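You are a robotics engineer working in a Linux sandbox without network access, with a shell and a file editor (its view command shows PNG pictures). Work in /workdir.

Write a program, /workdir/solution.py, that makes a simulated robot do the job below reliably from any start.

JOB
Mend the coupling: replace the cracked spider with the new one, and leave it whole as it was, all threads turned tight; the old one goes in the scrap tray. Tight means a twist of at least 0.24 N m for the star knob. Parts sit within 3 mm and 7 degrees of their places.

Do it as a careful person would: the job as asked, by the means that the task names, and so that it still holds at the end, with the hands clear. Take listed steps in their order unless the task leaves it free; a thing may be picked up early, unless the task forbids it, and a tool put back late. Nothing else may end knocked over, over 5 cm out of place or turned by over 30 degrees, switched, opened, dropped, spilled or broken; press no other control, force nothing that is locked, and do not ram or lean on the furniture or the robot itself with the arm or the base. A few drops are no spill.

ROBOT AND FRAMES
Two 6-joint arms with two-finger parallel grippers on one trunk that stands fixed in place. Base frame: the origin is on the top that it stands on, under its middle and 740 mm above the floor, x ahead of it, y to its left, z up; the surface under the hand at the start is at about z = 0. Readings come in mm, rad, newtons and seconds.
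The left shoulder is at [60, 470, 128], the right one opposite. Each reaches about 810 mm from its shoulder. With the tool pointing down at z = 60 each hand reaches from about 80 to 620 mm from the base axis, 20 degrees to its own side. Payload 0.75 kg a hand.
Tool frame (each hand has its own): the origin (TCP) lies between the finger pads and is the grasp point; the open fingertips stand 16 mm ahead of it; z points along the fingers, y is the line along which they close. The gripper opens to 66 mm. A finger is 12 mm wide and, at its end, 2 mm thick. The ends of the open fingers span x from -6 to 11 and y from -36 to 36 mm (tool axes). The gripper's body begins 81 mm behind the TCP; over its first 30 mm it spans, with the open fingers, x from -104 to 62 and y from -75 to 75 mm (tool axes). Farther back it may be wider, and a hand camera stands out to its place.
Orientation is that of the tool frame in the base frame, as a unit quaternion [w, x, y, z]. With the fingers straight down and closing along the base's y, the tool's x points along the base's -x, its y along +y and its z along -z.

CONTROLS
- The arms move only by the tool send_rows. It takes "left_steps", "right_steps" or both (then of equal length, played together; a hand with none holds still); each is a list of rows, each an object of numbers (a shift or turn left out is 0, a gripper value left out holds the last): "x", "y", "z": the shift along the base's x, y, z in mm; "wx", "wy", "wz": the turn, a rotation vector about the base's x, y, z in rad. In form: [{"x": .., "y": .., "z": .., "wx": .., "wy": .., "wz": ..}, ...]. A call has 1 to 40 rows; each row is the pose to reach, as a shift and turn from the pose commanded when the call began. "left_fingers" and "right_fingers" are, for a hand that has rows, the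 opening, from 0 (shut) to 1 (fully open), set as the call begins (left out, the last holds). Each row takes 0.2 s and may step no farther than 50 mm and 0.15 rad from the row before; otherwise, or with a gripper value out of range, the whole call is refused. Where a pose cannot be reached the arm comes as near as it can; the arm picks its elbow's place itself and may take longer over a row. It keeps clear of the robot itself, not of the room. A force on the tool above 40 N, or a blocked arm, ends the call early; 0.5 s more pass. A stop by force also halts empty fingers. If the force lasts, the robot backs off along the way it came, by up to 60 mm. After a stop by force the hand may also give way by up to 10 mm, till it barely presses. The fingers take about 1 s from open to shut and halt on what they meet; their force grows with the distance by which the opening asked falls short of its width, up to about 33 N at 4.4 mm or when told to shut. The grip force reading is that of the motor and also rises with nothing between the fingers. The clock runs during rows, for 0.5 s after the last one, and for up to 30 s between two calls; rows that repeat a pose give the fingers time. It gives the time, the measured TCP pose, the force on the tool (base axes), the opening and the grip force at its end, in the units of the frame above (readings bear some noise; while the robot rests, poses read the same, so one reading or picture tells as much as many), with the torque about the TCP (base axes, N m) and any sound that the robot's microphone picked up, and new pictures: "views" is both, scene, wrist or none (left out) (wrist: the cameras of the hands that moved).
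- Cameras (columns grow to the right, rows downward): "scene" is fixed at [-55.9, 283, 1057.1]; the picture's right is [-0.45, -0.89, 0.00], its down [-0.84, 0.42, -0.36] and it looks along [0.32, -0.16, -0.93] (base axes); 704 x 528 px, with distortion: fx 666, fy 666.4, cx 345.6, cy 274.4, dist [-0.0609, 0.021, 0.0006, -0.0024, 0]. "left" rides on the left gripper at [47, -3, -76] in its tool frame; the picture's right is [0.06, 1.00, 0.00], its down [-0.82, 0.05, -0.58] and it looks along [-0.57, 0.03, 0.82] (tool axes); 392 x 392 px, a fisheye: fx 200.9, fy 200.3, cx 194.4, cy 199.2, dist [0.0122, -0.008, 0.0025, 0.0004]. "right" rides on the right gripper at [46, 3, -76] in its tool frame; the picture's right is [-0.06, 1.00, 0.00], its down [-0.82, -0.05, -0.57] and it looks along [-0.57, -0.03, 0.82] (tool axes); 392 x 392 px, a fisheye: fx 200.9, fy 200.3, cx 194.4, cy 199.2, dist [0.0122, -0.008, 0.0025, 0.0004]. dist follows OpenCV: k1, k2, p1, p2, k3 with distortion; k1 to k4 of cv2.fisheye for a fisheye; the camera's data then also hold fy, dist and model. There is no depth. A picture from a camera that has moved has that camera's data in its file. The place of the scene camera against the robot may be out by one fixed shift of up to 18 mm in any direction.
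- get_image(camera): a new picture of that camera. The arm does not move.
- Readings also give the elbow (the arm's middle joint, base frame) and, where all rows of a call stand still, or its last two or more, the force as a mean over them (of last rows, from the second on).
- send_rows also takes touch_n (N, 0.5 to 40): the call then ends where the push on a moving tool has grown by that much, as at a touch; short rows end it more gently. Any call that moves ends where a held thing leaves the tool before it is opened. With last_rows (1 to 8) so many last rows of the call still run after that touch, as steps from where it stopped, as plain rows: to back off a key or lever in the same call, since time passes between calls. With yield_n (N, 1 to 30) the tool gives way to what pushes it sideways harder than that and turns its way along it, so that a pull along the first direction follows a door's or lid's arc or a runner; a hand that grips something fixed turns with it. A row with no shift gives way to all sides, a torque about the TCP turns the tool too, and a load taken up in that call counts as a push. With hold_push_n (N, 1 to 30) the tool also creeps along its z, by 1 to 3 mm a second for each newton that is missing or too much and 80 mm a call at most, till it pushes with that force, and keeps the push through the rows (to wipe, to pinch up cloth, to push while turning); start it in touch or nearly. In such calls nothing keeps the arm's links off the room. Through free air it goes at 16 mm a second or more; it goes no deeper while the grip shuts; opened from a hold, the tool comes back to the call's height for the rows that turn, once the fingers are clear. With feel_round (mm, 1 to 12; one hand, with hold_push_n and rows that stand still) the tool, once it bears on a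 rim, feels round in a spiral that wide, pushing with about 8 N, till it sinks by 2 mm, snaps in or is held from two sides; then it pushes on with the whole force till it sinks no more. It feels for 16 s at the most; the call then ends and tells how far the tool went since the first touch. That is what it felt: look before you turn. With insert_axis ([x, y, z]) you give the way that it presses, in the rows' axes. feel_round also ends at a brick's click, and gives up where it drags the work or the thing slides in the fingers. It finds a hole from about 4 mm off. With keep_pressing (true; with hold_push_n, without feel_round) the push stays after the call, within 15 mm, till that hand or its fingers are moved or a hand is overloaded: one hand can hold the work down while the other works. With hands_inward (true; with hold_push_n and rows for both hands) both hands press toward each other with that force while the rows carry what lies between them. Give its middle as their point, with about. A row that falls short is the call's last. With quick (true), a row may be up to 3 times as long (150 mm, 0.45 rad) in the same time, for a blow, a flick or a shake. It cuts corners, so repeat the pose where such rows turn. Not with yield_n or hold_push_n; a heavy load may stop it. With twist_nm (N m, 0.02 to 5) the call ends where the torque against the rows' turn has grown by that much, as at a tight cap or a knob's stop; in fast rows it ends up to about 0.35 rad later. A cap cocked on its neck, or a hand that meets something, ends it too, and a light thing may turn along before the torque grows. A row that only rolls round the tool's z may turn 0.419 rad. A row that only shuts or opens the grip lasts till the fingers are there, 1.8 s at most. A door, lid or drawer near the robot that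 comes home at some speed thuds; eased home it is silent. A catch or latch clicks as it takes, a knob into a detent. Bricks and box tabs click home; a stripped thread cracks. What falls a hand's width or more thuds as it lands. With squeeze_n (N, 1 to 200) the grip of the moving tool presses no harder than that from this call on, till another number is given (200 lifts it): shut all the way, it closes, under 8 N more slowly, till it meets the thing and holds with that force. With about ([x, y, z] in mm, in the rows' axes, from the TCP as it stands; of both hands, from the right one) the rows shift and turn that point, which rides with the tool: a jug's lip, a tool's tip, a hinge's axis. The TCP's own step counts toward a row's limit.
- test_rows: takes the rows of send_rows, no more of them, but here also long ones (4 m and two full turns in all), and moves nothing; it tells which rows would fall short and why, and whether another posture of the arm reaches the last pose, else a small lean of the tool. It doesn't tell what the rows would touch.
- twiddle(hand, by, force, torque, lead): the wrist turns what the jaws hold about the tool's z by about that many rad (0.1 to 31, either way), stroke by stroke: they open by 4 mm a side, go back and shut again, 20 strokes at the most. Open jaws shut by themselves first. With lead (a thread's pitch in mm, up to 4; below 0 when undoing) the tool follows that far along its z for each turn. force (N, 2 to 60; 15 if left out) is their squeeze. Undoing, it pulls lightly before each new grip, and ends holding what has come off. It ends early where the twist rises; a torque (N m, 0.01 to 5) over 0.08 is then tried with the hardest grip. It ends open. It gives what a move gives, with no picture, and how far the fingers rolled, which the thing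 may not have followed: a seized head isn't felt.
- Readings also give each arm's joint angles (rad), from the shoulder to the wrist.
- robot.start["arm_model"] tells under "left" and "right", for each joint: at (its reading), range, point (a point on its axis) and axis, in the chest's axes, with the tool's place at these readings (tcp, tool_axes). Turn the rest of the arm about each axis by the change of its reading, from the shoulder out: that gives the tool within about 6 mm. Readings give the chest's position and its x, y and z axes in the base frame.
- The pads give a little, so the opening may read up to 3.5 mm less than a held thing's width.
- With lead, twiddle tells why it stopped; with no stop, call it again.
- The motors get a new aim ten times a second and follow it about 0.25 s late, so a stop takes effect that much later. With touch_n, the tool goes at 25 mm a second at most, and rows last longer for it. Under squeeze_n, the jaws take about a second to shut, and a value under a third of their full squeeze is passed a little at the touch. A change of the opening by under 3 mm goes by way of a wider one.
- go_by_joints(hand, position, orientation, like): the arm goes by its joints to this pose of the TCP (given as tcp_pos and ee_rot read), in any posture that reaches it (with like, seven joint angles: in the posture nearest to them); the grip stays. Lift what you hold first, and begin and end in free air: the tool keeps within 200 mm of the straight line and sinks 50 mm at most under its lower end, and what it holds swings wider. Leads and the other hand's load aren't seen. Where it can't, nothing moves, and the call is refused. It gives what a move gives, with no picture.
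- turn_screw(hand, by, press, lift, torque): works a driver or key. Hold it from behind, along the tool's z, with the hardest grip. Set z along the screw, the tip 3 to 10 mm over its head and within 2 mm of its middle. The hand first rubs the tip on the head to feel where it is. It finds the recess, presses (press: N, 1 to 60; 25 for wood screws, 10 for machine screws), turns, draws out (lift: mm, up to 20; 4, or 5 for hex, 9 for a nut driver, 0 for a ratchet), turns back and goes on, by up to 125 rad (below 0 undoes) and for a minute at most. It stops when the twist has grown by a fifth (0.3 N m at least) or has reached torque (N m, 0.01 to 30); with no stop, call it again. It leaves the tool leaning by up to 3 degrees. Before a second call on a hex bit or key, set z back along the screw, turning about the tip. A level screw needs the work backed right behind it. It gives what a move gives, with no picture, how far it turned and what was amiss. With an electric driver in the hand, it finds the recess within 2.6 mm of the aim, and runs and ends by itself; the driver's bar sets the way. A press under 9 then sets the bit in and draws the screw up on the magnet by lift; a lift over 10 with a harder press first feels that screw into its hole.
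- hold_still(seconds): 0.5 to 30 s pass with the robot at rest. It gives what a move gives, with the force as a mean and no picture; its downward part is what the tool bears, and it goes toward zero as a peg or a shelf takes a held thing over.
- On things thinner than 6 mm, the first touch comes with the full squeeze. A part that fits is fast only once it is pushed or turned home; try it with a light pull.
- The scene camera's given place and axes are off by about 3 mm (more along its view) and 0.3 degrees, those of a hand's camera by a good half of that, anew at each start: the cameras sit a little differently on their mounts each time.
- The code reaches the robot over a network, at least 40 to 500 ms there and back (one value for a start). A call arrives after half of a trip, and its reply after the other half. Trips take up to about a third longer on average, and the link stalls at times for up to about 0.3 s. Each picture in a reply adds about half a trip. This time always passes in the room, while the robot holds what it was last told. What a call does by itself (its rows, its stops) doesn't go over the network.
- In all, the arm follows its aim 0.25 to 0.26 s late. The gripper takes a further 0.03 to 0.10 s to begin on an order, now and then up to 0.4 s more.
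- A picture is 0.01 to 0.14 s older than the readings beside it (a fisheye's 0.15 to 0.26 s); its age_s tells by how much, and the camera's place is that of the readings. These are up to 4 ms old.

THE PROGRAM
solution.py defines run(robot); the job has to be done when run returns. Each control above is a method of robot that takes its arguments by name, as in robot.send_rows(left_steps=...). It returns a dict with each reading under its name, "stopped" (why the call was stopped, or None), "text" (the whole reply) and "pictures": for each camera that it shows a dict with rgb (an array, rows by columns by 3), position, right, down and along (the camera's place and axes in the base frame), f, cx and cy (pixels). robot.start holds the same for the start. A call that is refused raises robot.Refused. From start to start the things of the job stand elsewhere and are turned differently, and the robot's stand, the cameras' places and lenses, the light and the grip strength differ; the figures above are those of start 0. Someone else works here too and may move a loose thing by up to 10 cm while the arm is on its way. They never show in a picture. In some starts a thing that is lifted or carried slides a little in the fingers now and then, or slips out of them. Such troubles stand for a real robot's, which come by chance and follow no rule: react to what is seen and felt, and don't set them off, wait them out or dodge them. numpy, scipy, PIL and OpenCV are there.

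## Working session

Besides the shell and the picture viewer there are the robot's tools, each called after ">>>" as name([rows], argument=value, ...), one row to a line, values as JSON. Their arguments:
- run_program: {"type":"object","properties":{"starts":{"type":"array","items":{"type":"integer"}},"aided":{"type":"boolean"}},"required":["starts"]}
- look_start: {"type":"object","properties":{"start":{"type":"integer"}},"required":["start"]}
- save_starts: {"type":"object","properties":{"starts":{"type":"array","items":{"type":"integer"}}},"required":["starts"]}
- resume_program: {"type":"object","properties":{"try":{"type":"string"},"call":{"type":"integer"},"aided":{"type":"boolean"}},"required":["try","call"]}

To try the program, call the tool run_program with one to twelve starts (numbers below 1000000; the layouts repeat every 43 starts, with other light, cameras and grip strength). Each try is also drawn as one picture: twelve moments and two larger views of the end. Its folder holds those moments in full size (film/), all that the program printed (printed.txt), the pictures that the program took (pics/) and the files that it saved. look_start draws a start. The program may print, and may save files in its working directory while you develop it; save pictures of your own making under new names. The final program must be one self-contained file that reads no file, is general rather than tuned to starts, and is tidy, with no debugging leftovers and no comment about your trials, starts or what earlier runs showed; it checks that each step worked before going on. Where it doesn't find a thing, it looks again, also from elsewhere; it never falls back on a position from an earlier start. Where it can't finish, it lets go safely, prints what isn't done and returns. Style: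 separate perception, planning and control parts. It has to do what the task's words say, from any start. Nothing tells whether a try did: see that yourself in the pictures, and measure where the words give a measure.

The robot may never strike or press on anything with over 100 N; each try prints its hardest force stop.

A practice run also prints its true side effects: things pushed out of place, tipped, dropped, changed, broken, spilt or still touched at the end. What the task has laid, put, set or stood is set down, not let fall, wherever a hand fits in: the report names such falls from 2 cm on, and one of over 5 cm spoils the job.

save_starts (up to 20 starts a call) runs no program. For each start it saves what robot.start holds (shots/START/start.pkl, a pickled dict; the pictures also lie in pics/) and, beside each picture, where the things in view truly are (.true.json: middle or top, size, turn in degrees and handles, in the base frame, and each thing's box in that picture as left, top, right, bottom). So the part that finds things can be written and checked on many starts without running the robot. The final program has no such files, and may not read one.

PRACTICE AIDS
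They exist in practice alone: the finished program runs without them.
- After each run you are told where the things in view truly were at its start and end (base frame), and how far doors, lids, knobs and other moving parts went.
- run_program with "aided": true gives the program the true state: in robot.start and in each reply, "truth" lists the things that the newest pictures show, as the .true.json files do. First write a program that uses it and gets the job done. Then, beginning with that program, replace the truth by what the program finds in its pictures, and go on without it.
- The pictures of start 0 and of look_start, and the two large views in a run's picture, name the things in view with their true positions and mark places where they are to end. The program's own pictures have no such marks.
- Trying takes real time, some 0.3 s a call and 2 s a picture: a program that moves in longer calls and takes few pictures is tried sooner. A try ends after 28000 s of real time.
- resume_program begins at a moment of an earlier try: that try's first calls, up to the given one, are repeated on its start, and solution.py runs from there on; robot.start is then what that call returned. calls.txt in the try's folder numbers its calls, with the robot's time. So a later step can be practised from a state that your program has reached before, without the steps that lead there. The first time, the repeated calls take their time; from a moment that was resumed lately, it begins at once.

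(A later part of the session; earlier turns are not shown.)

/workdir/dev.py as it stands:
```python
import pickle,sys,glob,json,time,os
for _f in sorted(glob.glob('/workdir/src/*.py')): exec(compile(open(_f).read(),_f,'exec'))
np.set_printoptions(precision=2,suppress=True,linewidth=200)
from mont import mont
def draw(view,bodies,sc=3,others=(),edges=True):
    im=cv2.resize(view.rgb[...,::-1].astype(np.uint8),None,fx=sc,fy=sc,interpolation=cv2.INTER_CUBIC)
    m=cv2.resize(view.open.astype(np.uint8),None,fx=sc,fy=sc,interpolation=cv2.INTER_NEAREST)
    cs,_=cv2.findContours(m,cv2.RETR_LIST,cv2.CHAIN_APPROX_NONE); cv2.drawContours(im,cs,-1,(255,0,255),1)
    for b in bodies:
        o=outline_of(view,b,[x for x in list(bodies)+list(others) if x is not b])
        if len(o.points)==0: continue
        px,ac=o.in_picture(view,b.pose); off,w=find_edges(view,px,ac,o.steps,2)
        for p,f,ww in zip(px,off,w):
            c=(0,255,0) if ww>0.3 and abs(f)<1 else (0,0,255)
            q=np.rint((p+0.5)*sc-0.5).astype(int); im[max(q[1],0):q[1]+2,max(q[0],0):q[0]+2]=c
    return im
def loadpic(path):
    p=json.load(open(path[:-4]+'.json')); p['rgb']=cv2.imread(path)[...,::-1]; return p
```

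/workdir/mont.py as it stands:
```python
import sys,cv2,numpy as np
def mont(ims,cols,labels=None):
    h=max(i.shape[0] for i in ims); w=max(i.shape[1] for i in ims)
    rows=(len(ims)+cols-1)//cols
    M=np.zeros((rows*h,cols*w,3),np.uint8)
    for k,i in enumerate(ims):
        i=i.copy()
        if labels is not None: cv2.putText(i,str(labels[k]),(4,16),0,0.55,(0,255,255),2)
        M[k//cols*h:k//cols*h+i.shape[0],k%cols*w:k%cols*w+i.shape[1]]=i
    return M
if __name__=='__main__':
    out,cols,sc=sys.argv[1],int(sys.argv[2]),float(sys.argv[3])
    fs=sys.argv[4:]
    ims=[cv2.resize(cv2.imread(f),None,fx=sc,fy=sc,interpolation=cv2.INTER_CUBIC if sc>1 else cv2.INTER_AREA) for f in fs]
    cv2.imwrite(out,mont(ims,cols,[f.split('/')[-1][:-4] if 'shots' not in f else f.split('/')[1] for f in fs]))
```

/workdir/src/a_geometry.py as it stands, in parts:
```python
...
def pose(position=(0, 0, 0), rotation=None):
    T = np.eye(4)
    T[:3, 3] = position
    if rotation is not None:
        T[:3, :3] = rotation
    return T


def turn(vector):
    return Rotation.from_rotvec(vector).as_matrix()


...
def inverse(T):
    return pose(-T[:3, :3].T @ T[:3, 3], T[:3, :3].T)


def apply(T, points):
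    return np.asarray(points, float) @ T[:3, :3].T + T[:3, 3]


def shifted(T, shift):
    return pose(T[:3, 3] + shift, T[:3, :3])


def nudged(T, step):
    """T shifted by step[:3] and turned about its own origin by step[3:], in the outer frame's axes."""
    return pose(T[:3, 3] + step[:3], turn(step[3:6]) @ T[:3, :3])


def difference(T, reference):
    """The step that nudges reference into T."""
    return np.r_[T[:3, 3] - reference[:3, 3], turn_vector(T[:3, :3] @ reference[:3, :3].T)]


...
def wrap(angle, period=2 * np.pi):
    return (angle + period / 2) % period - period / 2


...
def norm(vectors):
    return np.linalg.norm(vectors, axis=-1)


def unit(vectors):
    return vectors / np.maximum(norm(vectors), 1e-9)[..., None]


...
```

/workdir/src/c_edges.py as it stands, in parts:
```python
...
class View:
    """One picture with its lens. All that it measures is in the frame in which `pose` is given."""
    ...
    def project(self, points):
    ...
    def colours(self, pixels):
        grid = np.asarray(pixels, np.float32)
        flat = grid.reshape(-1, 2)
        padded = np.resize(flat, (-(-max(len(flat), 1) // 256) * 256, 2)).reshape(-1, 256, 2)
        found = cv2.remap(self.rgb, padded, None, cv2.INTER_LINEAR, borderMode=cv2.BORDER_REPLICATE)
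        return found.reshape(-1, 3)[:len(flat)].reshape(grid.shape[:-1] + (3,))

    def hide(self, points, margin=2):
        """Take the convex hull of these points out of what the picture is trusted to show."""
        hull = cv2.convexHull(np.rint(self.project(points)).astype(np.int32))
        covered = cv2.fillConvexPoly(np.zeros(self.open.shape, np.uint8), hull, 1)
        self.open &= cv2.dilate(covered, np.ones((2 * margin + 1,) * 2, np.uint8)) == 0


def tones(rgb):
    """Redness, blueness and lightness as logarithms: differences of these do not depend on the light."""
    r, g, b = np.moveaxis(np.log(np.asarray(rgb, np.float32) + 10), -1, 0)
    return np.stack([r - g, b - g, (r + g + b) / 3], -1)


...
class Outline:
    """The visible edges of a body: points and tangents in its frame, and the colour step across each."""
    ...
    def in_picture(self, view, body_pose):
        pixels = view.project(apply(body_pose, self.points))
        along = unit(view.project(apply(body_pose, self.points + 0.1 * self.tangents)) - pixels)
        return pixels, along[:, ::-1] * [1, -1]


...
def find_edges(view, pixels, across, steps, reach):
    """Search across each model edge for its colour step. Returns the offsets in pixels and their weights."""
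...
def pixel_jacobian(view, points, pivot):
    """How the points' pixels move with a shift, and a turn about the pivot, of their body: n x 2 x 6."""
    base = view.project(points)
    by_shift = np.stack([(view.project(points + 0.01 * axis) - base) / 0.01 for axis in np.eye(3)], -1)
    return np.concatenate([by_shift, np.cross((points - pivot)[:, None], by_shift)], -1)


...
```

```bash
cd /workdir
cat > src/f_arm.py <<'E'


# ======================================================================================
# Control: one arm, its kinematics, what its readings are out by, and its motions.
# ======================================================================================

FINGERS_DOWN = np.diag([-1.0, 1.0, -1.0])
FULL_OPENING = 66.0
ROW_SHIFT, ROW_TURN = 36.0, 0.14
FRICTION = np.array([4.0, 12.5, 9.0, 8.0, 4.0, 4.5]) / 1000   # how far each joint trails its command


class Failure(Exception):
    """A step could not be done."""


def tool_pose(position, yaw, lean=0.0):
    """Fingers down, the camera looking toward `yaw`; `lean` swings the tips that way about the closing line."""
    return pose(position, turn(UP * yaw) @ turn([0, -lean, 0]) @ FINGERS_DOWN)


def tool_yaw(T):
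    return np.arctan2(-T[0, 1], T[1, 1])


class Kinematics:
    def __init__(self, model, chest):
        moving = [k for k, axis in enumerate(model["axis"]) if norm(np.array(axis)) > 0.5]
        self.moving, self.rest = moving, np.array(model["at"])[moving]
        self.limits = np.array(model["range"])[moving]
        self.points = apply(chest, np.array(model["point"])[moving])
        self.axes = unit(np.array(model["axis"])[moving]) @ chest[:3, :3].T
        self.tool = chest @ pose(model["tcp"], Rotation.from_matrix(np.array(model["tool_axes"]).T).as_matrix())
        self.shoulder, elbow, wrist = self.points[[1, 2, 4]]
        self.span = norm(elbow - self.shoulder) + norm(wrist - elbow)
        self.hand_length = norm(self.tool[:3, 3] - wrist)

    def forward(self, joints):
        """The tool's pose and the Jacobian of its nudge."""
        T, points, axes = np.eye(4), [], []
        for point, axis, angle in zip(self.points, self.axes, joints - self.rest):
            points.append(apply(T, point))
            axes.append(T[:3, :3] @ axis)
            rotation = turn(axis * angle)
            T = T @ pose(point - rotation @ point, rotation)
        T = T @ self.tool
        return T, np.vstack([np.cross(axes, T[:3, 3] - np.array(points)).T, np.array(axes).T])

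    def solve(self, T, joints):
        """The joint angles for a pose, in the posture that `joints` is in."""
        joints, scale = joints.copy(), np.array([1, 1, 1, 200, 200, 200])
        for _ in range(40):
            now, J = self.forward(joints)
            miss, J = difference(T, now) * scale, J * scale[:, None]
            step = np.linalg.solve(J.T @ J + 4 * np.eye(6), J.T @ miss)
            joints += step * min(1, 0.4 / max(np.abs(step).max(), 1e-9))
            if norm(miss) < 0.02:
                break
        return joints

    def azimuth(self, position):
        return np.arctan2(position[1] - self.shoulder[1], position[0] - self.shoulder[0])

    def roll(self, T):
        """The wrist's turn from its middle position."""
        return wrap(tool_yaw(T) - self.azimuth(T[:3, 3]))

    def spare_reach(self, T):
        return self.span - norm(T[:3, 3] - self.hand_length * T[:3, 2] - self.shoulder)


class Calibration:
    """Learns, from fixes against the fixture, how far the tool truly is from where it is read."""

    SPREAD = np.r_[[1.3 * DEG] * 6, [0.5 * DEG] * 12, 6, 6, 2, 1, 1, 1]
    LOCAL = np.array([0.6, 0.6, 0.8, 0.1 * DEG, 0.1 * DEG, 0.1 * DEG])
    NOISE = np.array([0.15, 0.15, 0.25, 0.06 * DEG, 0.06 * DEG, 0.06 * DEG])

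    def __init__(self, kinematics):
        self.kinematics, self.fixes = kinematics, []
        self.gain = np.zeros((0, 0))

    def _features(self, joints):
        T, J = self.kinematics.forward(joints)
        shifts = np.vstack([np.c_[np.eye(3), T[:3, :3]], np.zeros((3, 6))])
        return np.c_[J, J * np.sin(joints), J * np.cos(joints), shifts] * self.SPREAD

    def _kernel(self, a, b):
        (joints_a, features_a), (joints_b, features_b) = a[:2], b[:2]
        nearness = np.exp(-0.5 * np.sum(((joints_a - joints_b) / [0.2, 0.25, 0.3, 0.3, 0.4, 0.7]) ** 2))
        return features_a @ features_b.T + nearness * np.diag(self.LOCAL ** 2)

    def add(self, joints, error, information):
        noise = np.linalg.inv(information + np.diag(1 / np.square([30, 30, 30, 0.3, 0.3, 0.3])))
        self.fixes = self.fixes[-39:] + [(joints, self._features(joints), error, 4 * noise + np.diag(self.NOISE ** 2))]
        covariance = np.block([[self._kernel(a, b) + (a[3] if a is b else 0) for b in self.fixes] for a in self.fixes])
        self.gain = np.linalg.inv(covariance)

    def predict(self, joints):
        """The tool's expected error, as a nudge, and the covariance of that."""
        here = (joints, self._features(joints))
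        if not self.fixes:
            return np.zeros(6), self._kernel(here, here)
        link = np.hstack([self._kernel(here, fix) for fix in self.fixes])
        errors = np.concatenate([fix[2] for fix in self.fixes])
        return link @ self.gain @ errors, self._kernel(here, here) - link @ self.gain @ link.T


def line(start, end, shift=ROW_SHIFT, angle=ROW_TURN):
    step = difference(end, start)
    count = max(1, int(np.ceil(max(norm(step[:3]) / shift, norm(step[3:]) / angle) - 1e-6)))
    return [nudged(start, step * (k + 1) / count) for k in range(count)]


class Arm:
    """Goals are true poses of the tool; `command` and `reading` are in the robot's own, slightly wrong, terms."""

    def __init__(self, robot, side):
        start = robot.start
        self.robot, self.side = robot, side
        self.kinematics = Kinematics(start["arm_model"][side], pose(start["chest position"], np.array(start["chest axes"]).T))
        self.calibration = Calibration(self.kinematics)
        self.read(start)
        self.command, self.sag = self.reading, np.zeros(6)
        self.mount = inverse(self.reading) @ View(start["pictures"][side]).pose
        self.camera_shift = np.zeros(3)

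    def read(self, reply):
        w, x, y, z = reply[self.side + "_ee_rot"]
        self.reading = pose(reply[self.side + "_tcp_pos"], Rotation.from_quat([x, y, z, w]).as_matrix())
        self.joints = np.array(reply[self.side + "_joint angles"])[self.kinematics.moving]
        self.width = reply[self.side + "_width"]
        self.force = np.array(reply[self.side + "_wrist_force"])
        self.reply = reply

    @property
    def tool(self):
        return nudged(self.reading, self.calibration.predict(self.joints)[0])

    def play(self, poses, opening=None, **options):
        """Send commanded poses as rows. Returns why the call was stopped, or None."""
        if opening is not None:
            options[self.side + "_fingers"] = float(np.clip(opening / FULL_OPENING, 0, 1))
        for first in range(0, len(poses), 40):
            chunk, lag = poses[first:first + 40], difference(self.command, self.reading)
            rows = [dict(zip(("x", "y", "z", "wx", "wy", "wz"), map(float, difference(T, self.command)))) for T in chunk]
            views = options.get("views", "none") if first + 40 >= len(poses) else "none"
            self.read(self.robot.send_rows(**{self.side + "_steps": rows, **options, "views": views}))
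            self.command = chunk[-1]
            if self.reply["stopped"]:
                self.command = nudged(self.reading, lag)
                return self.reply["stopped"]
        return None

    def joints_for(self, goal):
        """The joint readings at which the tool is truly at goal."""
        joints = self.kinematics.solve(goal, self.joints)
        return self.kinematics.solve(nudged(goal, -self.calibration.predict(joints)[0]), joints)

    def command_for(self, joints):
        return self.kinematics.forward(joints + self.sag)[0]

    def settle(self, goal, tolerance=0.5, tries=4, rise=8.0):
        """Come down on goal from a little above. Each joint arrives from the side from which a further
        descent will drive it, so its friction always lags alike and can be aimed off."""
        joints = self.joints_for(goal)
        J = self.kinematics.forward(joints)[1]
        sinking = np.linalg.solve(J, [0, 0, -1, 0, 0, 0])
        sense = np.where(np.abs(sinking) > 2e-4, np.sign(sinking), 1.0)
        sense[3] = -sense[0] * np.sign(J[:3, 0] @ J[:3, 3])
        run_up = sense * np.maximum(np.abs(sinking) * rise, 2.4 * FRICTION)
        for _ in range(tries):
            aim = joints + sense * FRICTION
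            rows = [self.command_for(aim - run_up * share) for share in (1, 1, 0.55, 0.25, 0.08, 0, 0)]
            if self.play(line(self.command, rows[0]) + rows[1:]):
                raise Failure(f"the {self.side} arm met something")
            miss = difference(goal, self.tool)
            TRACE('settle', miss[:3], miss[3:] / DEG, self.sag * 1000)
            if norm(miss[:2]) < tolerance and abs(miss[2]) < 3 and norm(miss[3:]) < 0.7 * DEG:
                return
            self.sag += np.clip(np.linalg.solve(J, miss), -0.03, 0.03) * 0.85
E
cat > build.py <<'E'
import glob,sys
parts=[open(f).read() for f in sorted(glob.glob('/workdir/src/*.py'))]
if len(sys.argv)>1: parts+= [open('/workdir/devhook.py').read()]+[open(a).read() for a in sys.argv[1:] if a!='-']
open('/workdir/solution.py','w').write(''.join(parts))
E
cat > devhook.py <<'E'

import pickle,time
np.set_printoptions(precision=2,suppress=True,linewidth=200)
OUT=open('trace.txt','w',buffering=1)
def TRACE(*a): print(f'[{len(LOG)}]',*[round(x,2) if isinstance(x,float) else x for x in a],file=OUT)
LOG=[]
class Spy:
    def __init__(s,robot): s.r=robot; s.start=robot.start; s.Refused=robot.Refused; s.f=open('log.pkl','wb'); pickle.dump(robot.start,s.f)
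    def __getattr__(s,n):
        def call(**k):
            r=getattr(s.r,n)(**k); LOG.append(n); pickle.dump((n,k,r),s.f); s.f.flush()
            if r.get('stopped') or n not in('send_rows','get_image') or 'sound' in r.get('text','') or 'heard' in r.get('text',''):
                TRACE(n,{a:b for a,b in k.items() if 'steps' not in a},' | '.join(l for l in r['text'].split('\n') if not l.startswith(('left_','right_','chest','left j','right j'))))
            return r
        return call
E
cat >> dev.py <<'E'
def loadlog(d):
    f=open(glob.glob(f'/workdir/runs/{d}*')[0]+'/log.pkl','rb'); out=[]
    try:
        while True: out.append(pickle.load(f))
    except (EOFError,pickle.UnpicklingError): pass
    return out
def TRACE(*a): print(*[round(x,2) if isinstance(x,float) else x for x in a])
E
cat > exp1.py <<'E'
def run(robot):
    robot=Spy(robot); s0=robot.start
    fx=np.array([t['centre'] for t in s0['truth'] if t['name']=='bearing bridge'][0],float)
    side='left' if fx[1]>=0 else 'right'; other='right' if side=='left' else 'left'; sg=1 if side=='left' else -1
    a,o=Arm(robot,side),Arm(robot,other)
    o.play(line(o.command,tool_pose([280,-350*sg,300],0)))
    def go(T): a.play(line(a.command,a.command_for(a.joints_for(T))))
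    def pic(): a.play([a.command],views='wrist')
    for p,yaw in [((0,0,195),0),((0,75*sg,195),-sg*1.57),((0,0,195),-sg*2.5),((0,0,195),-sg*1.0),((-20,0,195),sg*.8),((-100,130*sg,180),-sg*.5),((-110,170*sg,70),-sg*.9)]:
        T=tool_pose([fx[0]+p[0],fx[1]+p[1],p[2]],yaw); go(shifted(T,UP*20)); TRACE('goal',p,yaw)
        a.settle(T,tolerance=0.3,tries=3); pic()
        for k in range(3):
            a.play(line(a.command,shifted(a.command,-UP*5),2.5)); TRACE('   down',difference(a.tool,T)[:3],difference(a.tool,T)[3:]/DEG)
        a.play(line(a.command,shifted(a.command,UP*30)))
    go(tool_pose([fx[0]-110,fx[1]+sg*200,100],sg*2.0-sg*1.2))
    for w in (66,50,36,16,0): a.play([a.command]*5,opening=w,views='wrist'); TRACE(w,a.width,a.reply[side+'_gripper_force'])
    robot.hold_still(seconds=0.5); robot.test_rows(**{side+'_steps':[{'x':500}]})
    g=robot.get_image(camera=side); TRACE(g.keys(), g['text'])
E
python3 build.py exp1.py
```

```text
(no output)
```

>>> run_program(starts=[0,2], aided=true)

```text
start 0: the program ran to its end; ended at 107 s after 73 calls; force stops 0; side effects: none; picture: runs/007_start0/film.png
truly, at the start (base frame, mm): new spider middle [340.0, 231.0, 8.0], turned 11.0 degrees; upper hub middle [245.0, 50.0, 114.0], turned -90.0 degrees; bearing bridge middle [245.0, 50.0, 131.0], turned -90.0 degrees; star knob middle [245.0, 125.0, 148.0], turned -90.0 degrees; star knob middle [245.0, -25.0, 148.0], turned -90.0 degrees; cracked spider middle [245.0, 50.0, 83.0], turned -90.0 degrees; scrap tray top [345.0, -200.0, 4.0], turned -94.0 degrees; scrap tray middle [345.0, -200.0, 15.0], turned -94.0 degrees; leaflet middle [525.0, 298.0, 133.0], turned -93.0 degrees; inner plate middle [305.0, -400.0, 16.0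], turned -89.0 degrees; inner plate middle [365.0, -400.0, 16.0], turned -92.0 degrees; plate rest middle [365.0, -400.0, 7.0], turned -90.0 degrees
truly, at the end (base frame, mm): new spider middle [340.0, 231.0, 8.0], turned 11.0 degrees; upper hub middle [245.0, 50.0, 114.0], turned -90.0 degrees; bearing bridge middle [245.0, 50.0, 131.0], turned -90.0 degrees; star knob middle [245.0, 125.0, 148.0], turned -90.0 degrees; star knob middle [245.0, -25.0, 148.0], turned -90.0 degrees; cracked spider middle [245.0, 50.0, 83.0], turned -90.0 degrees; scrap tray top [345.0, -200.0, 4.0], turned -94.0 degrees; inner plate middle [305.0, -400.0, 16.0], turned -89.0 degrees; inner plate middle [365.0, -400.0, 16.0], turned -92.0 degrees; plate rest middle [365.0, -400.0, 7.0], turned -90.0 degrees; inner plate middle [425.0, -400.0, 16.0], turned -89.0 degrees; scrap tray middle [345.0, -200.0, 15.0], turned -94.0 degrees; pin link middle [210.0, -505.0, 23.0], turned -93.0 degrees; bush link middle [415.0, -520.0, 14.0], turned -88.0 degrees; leaflet middle [525.0, 298.0, 133.0], turned -93.0 degrees; pin link middle [210.0, -635.0, 23.0], turned -86.0 degrees

start 2: the program ran to its end; ended at 107 s after 73 calls; force stops 0; side effects: none; picture: runs/007_start2/film.png
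truly, at the start (base frame, mm): new spider middle [221.0, 182.0, 8.0], turned 168.0 degrees; upper hub middle [245.0, -50.0, 114.0], turned -90.0 degrees; bearing bridge middle [245.0, -50.0, 131.0], turned -90.0 degrees; star knob middle [245.0, 25.0, 148.0], turned -90.0 degrees; star knob middle [245.0, -125.0, 148.0], turned -90.0 degrees; cracked spider middle [245.0, -50.0, 83.0], turned -90.0 degrees; scrap tray top [223.0, -220.0, 4.0], turned 14.0 degrees; scrap tray middle [223.0, -220.0, 15.0], turned 14.0 degrees; leaflet middle [489.0, 229.0, 133.0], turned -84.0 degrees; inner plate middle [305.0, -500.0, 16.0], turned -89.0 degrees; inner plate middle [365.0, -500.0, 16.0], turned -92.0 degrees; plate rest middle [365.0, -500.0, 7.0], turned -90.0 degrees; inner plate middle [425.0, -500.0, 16.0], turned -89.0 degrees
truly, at the end (base frame, mm): new spider middle [221.0, 182.0, 8.0], turned 168.0 degrees; upper hub middle [245.0, -50.0, 114.0], turned -90.0 degrees; bearing bridge middle [245.0, -50.0, 131.0], turned -90.0 degrees; star knob middle [245.0, 25.0, 148.0], turned -90.0 degrees; star knob middle [245.0, -125.0, 148.0], turned -90.0 degrees; cracked spider middle [245.0, -50.0, 83.0], turned -90.0 degrees; scrap tray top [223.0, -220.0, 4.0], turned 14.0 degrees; scrap tray middle [223.0, -220.0, 15.0], turned 14.0 degrees; inner plate middle [305.0, -500.0, 16.0], turned -89.0 degrees; leaflet middle [489.0, 229.0, 133.0], turned -84.0 degrees; inner plate middle [365.0, -500.0, 16.0], turned -92.0 degrees; plate rest middle [365.0, -500.0, 7.0], turned -90.0 degrees; pin link middle [210.0, -605.0, 23.0], turned -93.0 degrees; inner plate middle [425.0, -500.0, 16.0], turned -89.0 degrees
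```

```bash
cd /workdir; cat runs/007_start0/trace.txt | cut -c1-400;  head -30 runs/007_start2/trace.txt
```

```text
[2] goal (0, 0, 195) 0
[3] settle [-0.5 -1.7  4.6] [-0.69  0.34 -0.11] [0. 0. 0. 0. 0. 0.]
[4] settle [-0.5 -0.9  2.1] [-0.34 -0.11 -0.23] [ -1.7   -0.9  -11.65   8.78   5.28  -3.24]
[5] settle [0.5 0.2 1.8] [-0.11  0.11  0.23] [ -0.4   -2.87 -14.59   9.28   4.84  -5.33]
[7]    down [-0.6 -0.2 -6.3] [ 0.11 -0.11 -0.23]
[8]    down [ -1.4  -0.1 -13.2] [ 0.11 -0.11 -0.23]
[9]    down [ -1.   -1.  -15.9] [-0.11 -0.23 -0.23]
[11] goal (0, 75, 195) -1.57
[12] settle [ 0.4  0.5 -3.1] [ 0.49 -1.3   0.05] [ -2.37  -3.38 -18.92  11.52   8.8   -3.86]
[13] settle [ 0.5 -0.6 -0.2] [-0.08 -0.08  0.05] [ 6.74 -5.17 -7.75 -8.9  -3.29  7.63]
[14] settle [-0.4  0.2 -0.4] [ 0.24 -0.08 -0.04] [ 6.65 -4.04 -8.66 -9.39 -5.14  8.26]
[16]    down [ 0.5 -0.6 -4.4] [-0.24  0.08  0.04]
[17]    down [ 0.1 -1.2 -9.4] [-0.24  0.08  0.04]
[18]    down [  0.1  -1.5 -14.6] [-0.08  0.24  0.04]
[20] goal (0, 0, 195) -2.5
[21] settle [0.4 1.7 0.6] [-1.16 -0.14 -0.07] [  8.62  -3.24  -8.57 -12.16  -3.42   9.93]
[22] settle [-0.5 -1.1  2.9] [-0.4  -0.25 -0.07] [  4.5  -20.61  16.29  -7.18 -27.52   4.84]
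[23] settle [-0.4 -0.3 -1.8] [ 0.33  0.11 -0.18] [  6.63 -23.14  11.96  -8.24 -27.58   5.86]
[25]    down [-1.3  0.8 -5. ] [0.   0.   0.18]
[26]    down [-1.   0.6 -9.7] [0.   0.   0.18]
[27]    down [ -1.1   0.6 -13.6] [-0.11 -0.04  0.18]
[29] goal (0, 0, 195) -1.0
[30] settle [ 1.6  0.  -0.4] [1.15 0.68 0.35] [  7.74 -18.96  10.65  -8.72 -25.38   4.26]
[31] settle [-0.1  0.6  0.3] [ 0.16  0.3  -0.07] [  4.03  -1.65 -14.69  -6.43   0.12   5.73]
[32] settle [ 0.   0.5 -0.2] [ 0.16  0.05 -0.07] [  2.4   -0.44 -17.38  -3.32   5.64   3.18]
[34]    down [-0.1 -0.2 -5.1] [-0.05 -0.1   0.07]
[35]    down [ -0.3   0.3 -10.5] [0.   0.   0.07]
[36]    down [  0.   -0.4 -14. ] [-0.05 -0.1   0.07]
[38] goal (-20, 0, 195) 0.8
[39] settle [-0.5  2.   0.3] [-0.96  1.09  0.15] [  2.16  -0.12 -17.31  -3.63   7.63   1.96]
[40] settle [ 0.6 -2.  -1.8] [-0.19  0.17 -0.32] [ -7.3  -12.16  -0.04  16.6   -4.91  -5.28]
[41] settle [-1.6 -0.9  1.5] [-0.19  0.17  0.19] [ -8.46  -6.86  -2.92  19.96  -9.12 -11.18]
[43]    down [ 1.6  0.5 -6.2] [ 0.13 -0.32 -0.19]
[44]    down [  0.3   0.1 -10.6] [ 0.19 -0.17 -0.19]
[45]    down [  0.3   0.  -15.9] [ 0.13 -0.32 -0.19]
[47] goal (-100, 130, 180) -0.5
[48] settle [ 1.8  0.7 -2.5] [ 1.28 -0.56 -0.41] [-6.52 -7.38 -6.38 23.31 -6.92 -6.38]
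[49] settle [ 0.6  0.4 -1. ] [ 0.42 -0.22 -0.16] [ -3.12   3.71 -10.53   9.76   1.95  -6.6 ]
[50] settle [ 0.4 -0.1  0.2] [-0.28  0.31  0.2 ] [ -1.79   6.86 -10.88   4.75   4.13  -6.72]
[52]    down [-0.4  0.  -4.2] [ 0.3 -0.2 -0.2]
[53]    down [-0.2 -1.1 -9.2] [ 0.3 -0.2 -0.2]
[54]    down [ -0.4  -0.2 -15.2] [ 0.42 -0.22 -0.2 ]
[56] goal (-110, 170, 70) -0.9
[57] settle [ 1.  -2.  -1.3] [-0.04 -0.62 -0.23] [ -6.45   5.61 -10.18  10.37   2.02  -9.37]
[58] settle [ 0.1 -0.9 -0.9] [ 0.16 -0.2  -0.02] [ -1.14  11.86 -12.26   0.14  -5.37  -1.9 ]
[59] settle [ 0.1  0.8 -0.1] [0.15 0.05 0.03] [  2.1   16.75 -14.31  -4.09  -6.87   3.31]
[61]    down [-0.1 -0.2 -5. ] [-0.1   0.05 -0.03]
[62]    down [  0.1  -0.7 -10.1] [-0.15 -0.05 -0.03]
[63]    down [  0.   -0.8 -15.7] [-0.15 -0.05 -0.13]
[66] 66 66.0 0.1
[67] 50 49.9 0.2
[68] 36 36.1 0.0
[69] 16 15.9 0.1
[70] 0 0.0 25.8
[71] hold_still {'seconds': 0.5} clock: 107.1
[72] test_rows {} left hand would fall short: row 1 (row 1: the arm is stretched; short by 37.0 mm and 0.0 rad; no clear posture reaches the last pose from here; it does with the tool turned by [-0.367, -0.384, 0.0] rad about the base axes)
[73] dict_keys(['stopped', 'text', 'taken', 'truth', 'pictures']) taken
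[2] goal (0, 0, 195) 0
[3] settle [0.7 1.2 7.5] [ 1.03  0.34 -0.11] [0. 0. 0. 0. 0. 0.]
[4] settle [ 0.9  0.8 -0.2] [0. 0. 0.] [ -5.01  -4.24 -14.76  10.83   7.06  -3.11]
[5] settle [-0.9 -0.1  0.8] [-0.11  0.11  0.  ] [ -5.94  -0.66 -19.68  10.83   8.39  -4.04]
[7]    down [ 0.6 -0.3 -6.1] [-0.11  0.    0.  ]
[8]    down [  0.7   0.1 -10.5] [ 0.   -0.11  0.  ]
[9]    down [  0.5   0.4 -14.1] [ 0.11 -0.11  0.  ]
[11] goal (0, -75, 195) 1.57
[12] settle [-0.4 -0.2 -3.1] [-0.   -1.3   0.36] [ -4.87  -0.37 -22.39  11.71  13.05  -2.94]
[13] settle [ 0.  -0.4  0.5] [ 0.24 -0.08 -0.13] [ 4.35 -6.74 -5.24 -5.29 -6.8   2.35]
[14] settle [ 0.5 -0.7 -0.6] [-0.41  0.08 -0.05] [  3.61 -10.36  -1.92  -4.65 -10.24   3.44]
[16]    down [-1.1 -0.1 -4.4] [0.24 0.08 0.05]
[17]    down [-0.6  0.7 -8.2] [ 0.32 -0.    0.05]
[18]    down [ -1.4  -0.5 -14.4] [0.24 0.08 0.05]
[20] goal (0, 0, 195) 2.5
[21] settle [ 0.3 -0.2  0. ] [ 0.54 -0.54  0.22] [ 2.84 -7.38 -4.11 -6.43 -5.16  3.49]
[22] settle [0.3 0.6 2.5] [ 0.47 -0.04  0.22] [  3.98 -15.81   8.77 -10.56 -20.25   1.33]
[23] settle [-0.1  0.  -0.2] [ 0.14  0.07 -0.4 ] [  2.9  -18.57   5.91  -8.23 -21.25  -2.94]
[25]    down [-0.1  0.2 -4.7] [-0.25 -0.04  0.4 ]
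[26]    down [ -0.3  -0.4 -11.1] [-0.44  0.14  0.4 ]
[27]    down [ -0.1   0.1 -15. ] [-0.25 -0.04  0.4 ]
[29] goal (0, 0, 195) 1.0
[30] settle [-0.5 -0.3  1.4] [-0.79  0.48  0.07] [  2.9  -18.57   5.91  -8.23 -21.25  -2.94]
[31] settle [-0.3  0.4  0. ] [ 0.15  0.21 -0.45] [  2.71  -9.56 -11.84  -6.36   1.06  -4.07]
[32] settle [ 0.6 -0.5 -1.6] [-0.37  0.19  0.07] [  1.9   -9.31 -12.21  -2.62   0.47   1.8 ]
[34]    down [-0.5  0.8 -2.3] [ 0.37 -0.19 -0.07]
[35]    down [-0.7  0.7 -8.4] [ 0.21 -0.15 -0.07]
[36]    down [ -0.6   0.6 -13.6] [ 0.21 -0.15 -0.07]
[38] goal (-20, 0, 195) -0.8
[39] settle [-0.6  0.9 -2.2] [0.66 0.97 0.06] [  0.32  -5.39 -13.67  -2.21   4.12  -0.73]
```

```bash
cd /workdir; python3 - <<'E'
exec(open('dev.py').read())
ims=[]
for run,side in (('007_start0','left'),('007_start2','right')):
    L=loadlog(run); P=[r['pictures'][side] for n,k,r in L[1:] if side in r.get('pictures',{})]
    for p in (P[-6],P[-4],P[-2]):
        v=View(p); im=cv2.resize((255*(v.rgb[...,::-1]/255)**0.7).astype(np.uint8),None,fx=1.35,fy=1.35,interpolation=cv2.INTER_CUBIC); ims.append(im)
cv2.imwrite('v/a.png',mont(ims,3))
E
```

```text
(no output)
```

View /workdir/v/a.png

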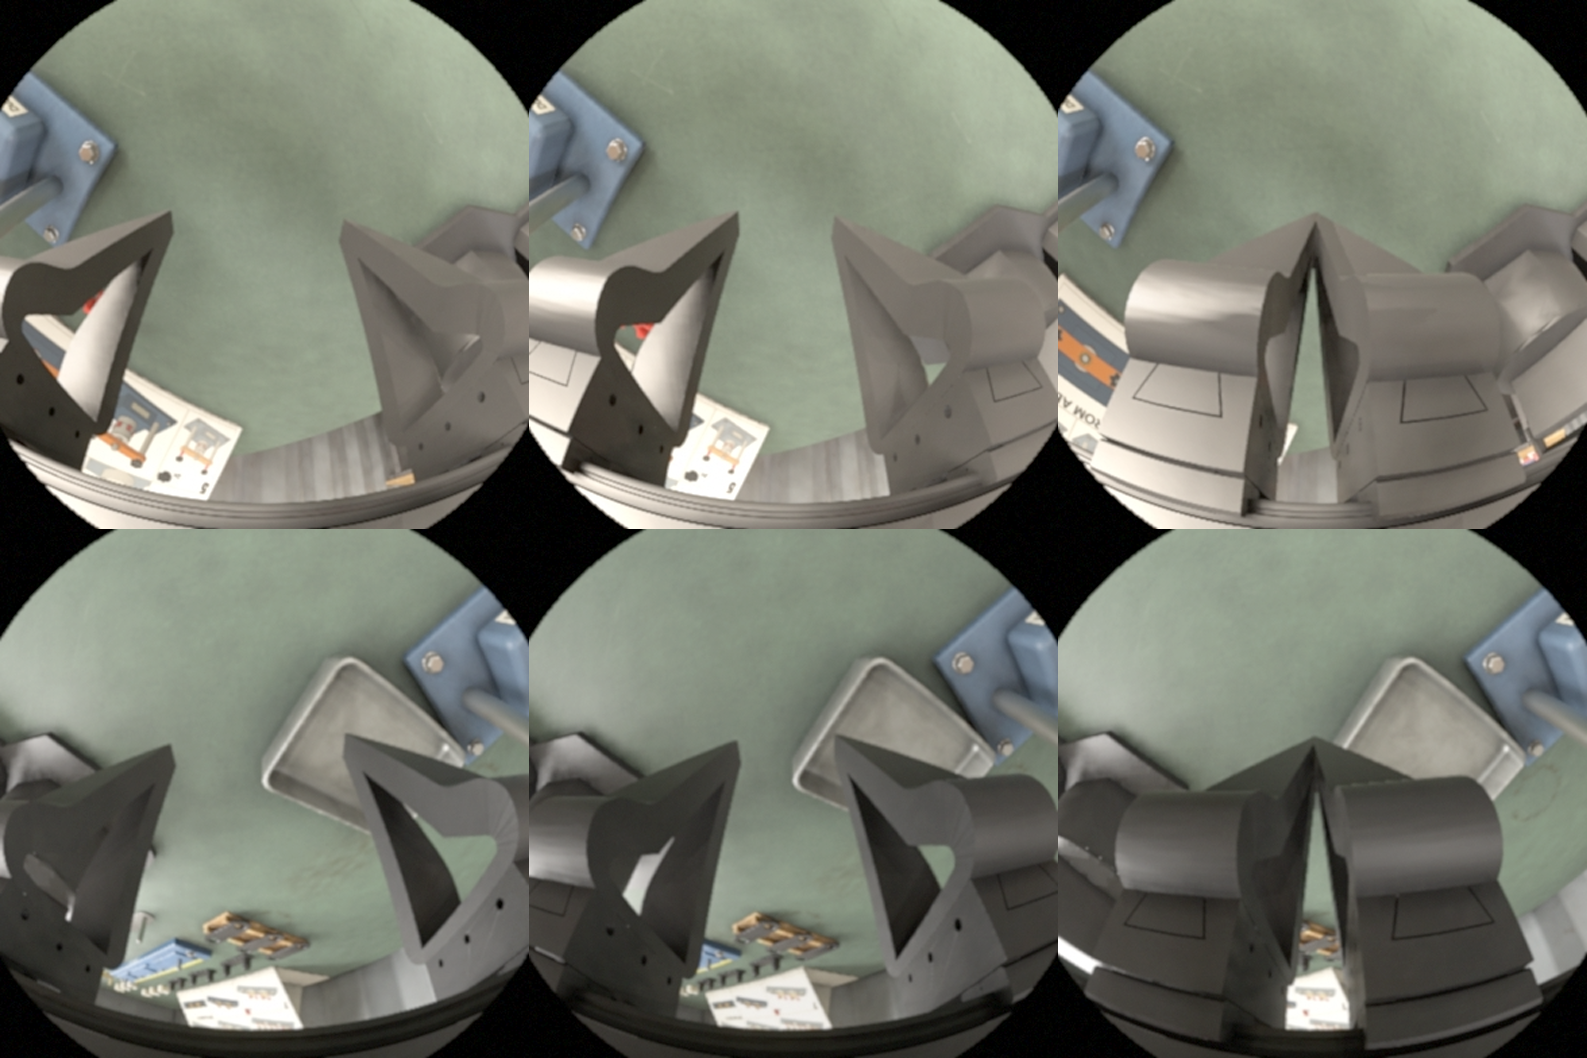

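```bash
cd /workdir; cat > /tmp/f.py <<'E'
exec(open('dev.py').read())
for run,side in (('007_start0','left'),('007_start2','right')):
    L=loadlog(run); arm=Arm(type('R',(),{'start':L[0]}),side)
    R=[r for n,k,r in L[1:] if side in r.get('pictures',{})][-6:-1]
    c=arm.mount[:3,3]; print(side,c)
    ts=np.arange(-1.5,1.5,0.002)
    for phi in [24,25,26,27,28,29,30,31,32,34,36,38,40,42,45,50,55,60,65,70,75,80]:
        d=np.array([-np.sin(phi*DEG),0,np.cos(phi*DEG)]); row=[]
        for r in R:
            v=View(r['pictures'][side]); v.pose=arm.mount
            px=v.project(c+100*(d+ts[:,None]*[0,1,0])); tn=tones(v.colours(px)); rgb=v.colours(px)
            g=(2*rgb[:,1]-rgb[:,0]-rgb[:,2]); i0=np.argmin(abs(ts+c[1]/95)); g0=g[i0]; fing=ndimage.uniform_filter1d(g,3)<g0/2
            e=[]
            for s in (-1,1):
                a=fing[i0::s]; k=np.argmax(a) if a.any() else None
                if k is None or k==0: e+=[np.nan,np.nan]; continue
                k2=k+np.argmax(~a[k:]); e+=[ts[i0+s*k],ts[i0+s*k2] if k2>k else np.nan]
            row.append(e)
        row=np.array(row); w=np.array([r[side+'_width'] for r in R])/2; out=[]
        for j,s in enumerate((-1,-1,1,1)):
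            ok=~np.isnan(row[:,j]); ok[-1]=False
            if ok.sum()<3: out.append(' '*30); continue
            sl,ic=np.polyfit(w[ok]*s,row[ok,j],1); rho=1/sl; res=np.std(row[ok,j]-np.polyval([sl,ic],w[ok]*s))*abs(rho)
            p=c+rho*d; out.append(f'({p[0]:6.1f},{(ic*rho+c[1])*s:6.1f},{p[2]:6.1f}) {res:4.1f}  ')
        print(phi,*out)
E
python3 /tmp/f.py 2>&1 | cut -c1-150
```

```text
left [ 46.2   -3.02 -76.57]
24 (   4.7,   3.0,  16.6)  0.1   (   8.4,   6.1,   8.3)  0.1   (   5.1,  -2.4,  15.8)  0.1   (   7.0,   2.0,  11.5)  0.2  
25 (   1.9,   3.5,  18.5)  0.1   (   9.7,   9.3,   1.8)  0.2   (   2.8,  -2.4,  16.4)  0.0   (   8.3,   5.0,   4.7)  0.2  
26 (   0.4,   3.2,  17.3)  0.0   (  12.0,  11.0,  -6.4)  0.3   (   0.9,  -2.1,  16.4)  0.1   (  10.8,   6.5,  -4.0)  0.3  
27 (  -1.5,   3.0,  17.0)  0.1   (  12.8,  13.4, -10.9)  0.2   (  -1.2,  -2.2,  16.5)  0.0   (  10.6,  10.3,  -6.8)  0.0  
28 (  -3.9,   3.1,  17.6)  0.1   (  13.1,  16.2, -14.4)  0.2   (  -3.2,  -2.2,  16.4)  0.1   (  11.2,  12.6, -10.7)  0.1  
29 (  -4.7,   3.2,  15.3)  0.1   (  14.1,  17.8, -18.7)  0.2   (  -4.7,  -1.8,  15.3)  0.1                                 
30 (  -4.7,   3.2,  11.6)  0.1   (  24.6,   9.9, -39.2)  2.2   (  -4.8,  -2.0,  11.8)  0.1                                 
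31 (  -6.1,   3.6,  10.5)  0.1   (  20.4,  15.7, -33.6)  1.4   (  -5.8,  -1.6,   9.9)  0.1                                 
32 (  -7.0,   3.6,   8.5)  0.1   (  16.8,  21.6, -29.5)  0.1   (  -7.3,  -1.2,   9.0)  0.1                                 
34 (  -9.1,   4.4,   5.4)  0.2   (  16.2,  25.1, -32.0)  0.1   (  -8.6,  -0.6,   4.6)  0.1                                 
36 ( -10.0,   4.4,   0.8)  0.1                                  ( -10.0,  -0.4,   0.8)  0.0                                 
38 ( -11.2,   4.7,  -3.0)  0.1                                  ( -10.7,  -0.1,  -3.7)  0.1                                 
40 ( -12.4,   4.9,  -6.8)  0.2                                  ( -11.9,   0.1,  -7.3)  0.1                                 
42 ( -13.2,   5.3, -10.5)  0.1                                  ( -13.2,   0.4, -10.6)  0.1                                 
45 ( -16.1,   6.2, -14.3)  0.1                                  ( -15.8,   1.3, -14.6)  0.0                                 
50 ( -19.0,   6.8, -21.8)  0.0                                  ( -18.1,   2.0, -22.6)  0.1                                 
55 ( -20.3,   7.2, -30.0)  0.1                                  ( -19.8,   2.6, -30.3)  0.1                                 
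60 ( -49.0,  15.0, -21.6)  2.8                                  ( -22.7,   3.3, -36.8)  0.1                                 
65 (172937.5,-31398.7,-80697.1) 495.5                                  ( -24.7,   3.8, -43.5)  0.1                                 
70 (2257.4, -93.3,-881.4)  3.9   (  67.4, -26.2, -84.3)  4.6   (-247.8,  55.6,  30.4)  4.0                                 
75 ( -96.9, -11.2, -38.2)  9.9   (-101.3,  -8.1, -37.0) 11.4   ( 172.5, -42.8,-110.4) 12.3   ( 169.4, -43.7,-109.6) 11.5  
80 ( 968.7, -22.2,-239.2) 14.2   ( 666.2, -29.6,-185.9) 12.6   ( 144.7, -37.7, -93.9)  3.2   ( 142.4, -38.0, -93.5)  3.2  
right [ 45.79   4.47 -75.97]
24 (   5.3,   0.6,  14.9)  0.1   (  10.2,   6.0,   4.0)  0.8   (-433.8,  17.6,1001.3)  7.9   ( -99.2,  59.9, 249.7) 45.4  
25 (   3.0,   0.8,  15.8)  0.0   (  13.5,   4.9,  -6.8)  0.9   (18288.3,-1117.3,-39197.2) 36.2   (  -5.6,  19.1,  34.2) 24.8  
26 (   1.2,   0.7,  15.5)  0.2   (   9.7,  13.3,  -2.1)  2.4   (12215.9,  -2.7,-25028.3) 371.1   ( -14.7,  29.2,  48.1) 52.7  
27 (  -1.1,   1.0,  16.1)  0.1   (   5.8,  20.5,   2.5)  5.4   (-2068.0, -23.5,4072.5) 30.5   (  30.3,  -4.7, -45.5)  9.5  
28 (  -2.1,   1.3,  14.1)  0.1                                  (-2423.6, -69.2,4568.3)  5.2   (  86.4, -43.8,-152.3)  9.4  
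29 (  -2.7,   1.3,  11.5)  0.2                                  (1066.8,  24.5,-1917.9)  2.9   (  19.9,  19.6, -29.3)  3.1  
30 (  -3.9,   1.8,  10.1)  0.4                                  (2512.8, 116.7,-4349.0)  6.2   ( 109.3, -89.9,-186.0) 31.1  
31 (  -4.3,   1.9,   7.4)  0.1                                  (2953.8, 150.0,-4915.6)  8.2   (  70.4, -48.2,-116.9)  7.7  
32 (  -4.6,   1.6,   4.6)  0.2                                  (1975.8,  76.3,-3164.7)  5.7   (  61.9, -37.3,-101.7)  8.9  
34 (  -7.0,   2.6,   2.3)  0.1                                  (2382.7,-127.3,-3540.6) 16.7                                 
36 (  -8.4,   2.8,  -1.4)  0.0                                  (-363.3,  41.2, 487.0)  7.4                                 
38 (  -9.8,   3.1,  -4.8)  0.2                                  (-117.8,  19.6, 133.4)  7.3                                 
40 ( -10.8,   3.3,  -8.5)  0.2                                  ( -51.6,  10.0,  40.1)  4.0                                 
42 ( -12.5,   3.9, -11.2)  0.2                                  ( -26.5,   5.7,   4.4)  2.0   (  79.3, -64.1,-113.2) 12.2  
45 ( -23.3,   7.8,  -6.9)  1.2                                  ( -14.3,   3.2, -15.9)  0.1                                 
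50 ( -18.4,   5.4, -22.1)  0.3                                  ( -15.6,   3.5, -24.4)  0.1   ( 109.1, -72.6,-129.1) 13.9  
55 ( -18.6,   5.3, -30.9)  0.1                                  ( -18.1,   4.3, -31.2)  0.1   ( 143.3,-100.1,-144.2) 17.4  
60 (-2264.5, 251.9,1257.9) 17.7   (-467.7,  77.4, 220.5) 23.3   ( -20.7,   5.3, -37.6)  0.1   ( 124.7, -89.4,-121.5)  7.8  
65 (-2164.0, 124.7, 954.5)  9.1   (4885.1,-724.2,-2332.6) 14.9   (1306.1,   1.9,-663.6)  6.1   (-2231.7,  -4.2, 986.1) 10.0  
70 (-12162.3,1319.1,4367.4)  6.6   ( 575.0,-120.7,-268.6) 16.2   ( -29.0,   7.2, -48.7)  0.5                                 
75 ( -69.7,  27.6, -45.0)  4.1   ( -28.6,  12.2, -56.0)  3.3   (1029.6,-266.6,-339.6) 126.2   ( 500.0,-163.5,-197.7) 78.0  
80 ( 844.5, -91.2,-216.8)  4.4   ( 352.6, -59.3,-130.1)  6.2   ( -20.8,   8.4, -64.2)  0.4   (  18.8,  -1.6, -71.2)  4.8  
```

```bash
cd /workdir; cat > src/d_hand.py <<'E'


# ======================================================================================
# Perception, part 2: the hand in its own camera's picture.
# ======================================================================================

# One finger in the tool frame, y counted from half the opening: two silhouette lines and two blocks that hold it.
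FINGER_LINES = [np.array([(4.6, 0.3, 16.0), (-3.6, 0.45, 16.0)]),
                np.array([(-4.4, 0.6, 14.0), (-9.6, 2.1, 0.0), (-15.2, 3.7, -15.0), (-19.6, 4.9, -30.0)]),
                np.array([(6.6, 3.2, 12.0), (9.0, 6.9, 3.0), (11.6, 11.2, -7.5), (13.3, 15.1, -16.0)])]
FINGER_BLOCKS = [np.array([(5.6, 0, 16.3), (-4.4, 0, 16.3), (5.6, 2, 16), (17, 22.5, -31), (19, 4.5, -31),
                           (-20, 4.6, -30), (-30, 7, -52), (-30, 30, -52), (22, 29, -50)]),
                 np.array(list(itertools.product((-32, 0, 15, 29), (5, 15, 26), (-50.5, -60, -72))))]


def finger_points(points, sign, width):
    return (points + [0, width / 2, 0]) * [1, sign, 1]


def hide_hand(view, tool, width):
    for sign, block in itertools.product((-1, 1), FINGER_BLOCKS):
        view.hide(apply(tool, finger_points(block, sign, width)))
    view.open[int(view.middle[1] + 0.7 * view.focal[1]):] = False


def camera_shift_from_fingers(shots, mount):
    """How far the camera truly sits from its stated mount, from pictures (view, opening) of the empty fingers."""
    shift = np.zeros(3)
    for reach in (9, 6, 4, 2, 2):
        rows, offsets, weights = [], [], []
        for (view, width), sign in itertools.product(shots, (-1, 1)):
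            view.pose = shifted(mount, shift)
            for number, corners in enumerate(FINGER_LINES):
                run = np.diff(finger_points(corners, sign, width), axis=0)
                points = finger_points(corners, sign, width)[:-1, None] + run[:, None] * np.linspace(0.06, 0.94, 8)[:, None]
                edge = Outline(points.reshape(-1, 3), np.repeat(unit(run), 8, 0), None, None)
                pixels, across = edge.in_picture(view, np.eye(4))
                across = across * sign * (1 if number == 2 else -1)
                step = np.tile(unit(np.array([0.5, 0.8, -0.45])), (len(pixels), 1))
                offset, weight = find_edges(view, pixels, across, step, reach)
                rows.append(-np.einsum("ni,nij->nj", across, pixel_jacobian(view, edge.points, np.zeros(3))[..., :3]))
                offsets.append(offset)
                weights.append(weight)
        J, offset, weight, step = np.vstack(rows), np.concatenate(offsets), np.concatenate(weights), np.zeros(3)
        for scale in np.geomspace(reach, max(0.5, 0.2 * reach), 5):
            w = weight / (1 + ((offset - J @ step) / scale) ** 2) ** 2
            step = np.linalg.solve((J.T * w) @ J + 0.3 * np.eye(3), (J.T * w) @ offset - 0.3 * shift)
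        shift = shift + step
    return shift, np.mean((weight > 0.3) & (np.abs(offset) < 1))
E
cat > /tmp/f.py <<'E'
exec(open('dev.py').read())
ims=[]
for run,side in (('007_start0','left'),('007_start2','right')):
    L=loadlog(run); arm=Arm(type('R',(),{'start':L[0]}),side)
    R=[r for n,k,r in L[1:] if side in r.get('pictures',{})][:-1]
    for r in R: print(r[side+'_width'],*camera_shift_from_fingers([(View(r['pictures'][side]),r[side+'_width'])],arm.mount))
    sh,_=camera_shift_from_fingers([(View(r['pictures'][side]),r[side+'_width']) for r in R],arm.mount); print('all',sh)
    for r in R[-5::2]:
        v=View(r['pictures'][side]); v.pose=shifted(arm.mount,sh); hide_hand(v,np.eye(4),r[side+'_width']); ims.append(cv2.resize(draw(v,[],2),None,fx=.66,fy=.66,interpolation=cv2.INTER_AREA))
cv2.imwrite('v/a.png',mont(ims,3))
A={'left':[],'right':[]}
for s in range(46):
    st=pickle.load(open(f'shots/{s}/start.pkl','rb'))
    for side in A:
        arm=Arm(type('R',(),{'start':st}),side); sh,q=camera_shift_from_fingers([(View(st['pictures'][side]),66)],arm.mount)
        A[side].append(np.r_[sh,q,arm.mount[:3,3]+sh])
for side in A:
    a=np.array(A[side]); print(side,'mean',a.mean(0),'med',np.median(a,0),'sd',a.std(0),'minq',np.sort(a[:,3])[:6])
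E
python3 /tmp/f.py
```

```text
66.0 [-1.6  -3.04  0.08] 0.15178571428571427
66.0 [-0. -0.  0.] 0.0
66.0 [ 2.93  0.91 -0.1 ] 0.08035714285714286
66.0 [2.27 1.86 0.45] 0.125
66.0 [ 0.35 -0.81 -0.02] 0.008928571428571428
66.0 [ 3.69  1.01 -0.13] 0.19642857142857142
66.0 [2.1  1.91 0.35] 0.13392857142857142
66.0 [0.68 0.19 0.22] 0.017857142857142856
49.9 [-0.   -0.01  0.  ] 0.0
36.1 [-0. -0.  0.] 0.0
15.9 [ 0.46 -0.8   0.26] 0.008928571428571428
0.0 [0.52 0.91 0.25] 0.125
all [ 3.8   0.84 -1.76]
66.1 [-2.21  0.4  -0.73] 0.08035714285714286
66.1 [ 0.28 -0.5  -0.05] 0.008928571428571428
66.1 [-0.05  1.15 -0.07] 0.0625
66.1 [ 0.34 -0.64 -0.05] 0.05357142857142857
66.1 [ 2.52 -1.12  0.19] 0.044642857142857144
66.1 [ 0.15  0.33 -0.02] 0.017857142857142856
66.1 [ 0. -0. -0.] 0.0
66.1 [2.46 1.21 1.01] 0.05357142857142857
49.8 [1.52 0.58 0.57] 0.026785714285714284
36.0 [1.69 0.59 0.69] 0.026785714285714284
16.3 [-0.49 -2.47 -0.08] 0.026785714285714284
0.0 [ 0.03 -0.28  0.01] 0.125
all [ 2.4  -0.1   0.31]
left mean [  0.79   1.07   0.09   0.11  47.25  -1.7  -76.42] med [  1.     0.71   0.06   0.09  47.57  -1.91 -76.3 ] sd [1.48 1.79 0.95 0.06 1.5  1.79 0.98] minq [0.01 0.04 0.05 0.05 0.05 0.06]
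right mean [ -1.14   1.98   0.08   0.17  45.21   4.95 -75.77] med [ -1.27   1.94  -0.08   0.16  45.11   5.1  -75.95] sd [1.39 2.51 1.19 0.11 1.34 2.95 1.2 ] minq [0.   0.04 0.04 0.04 0.04 0.04]
```

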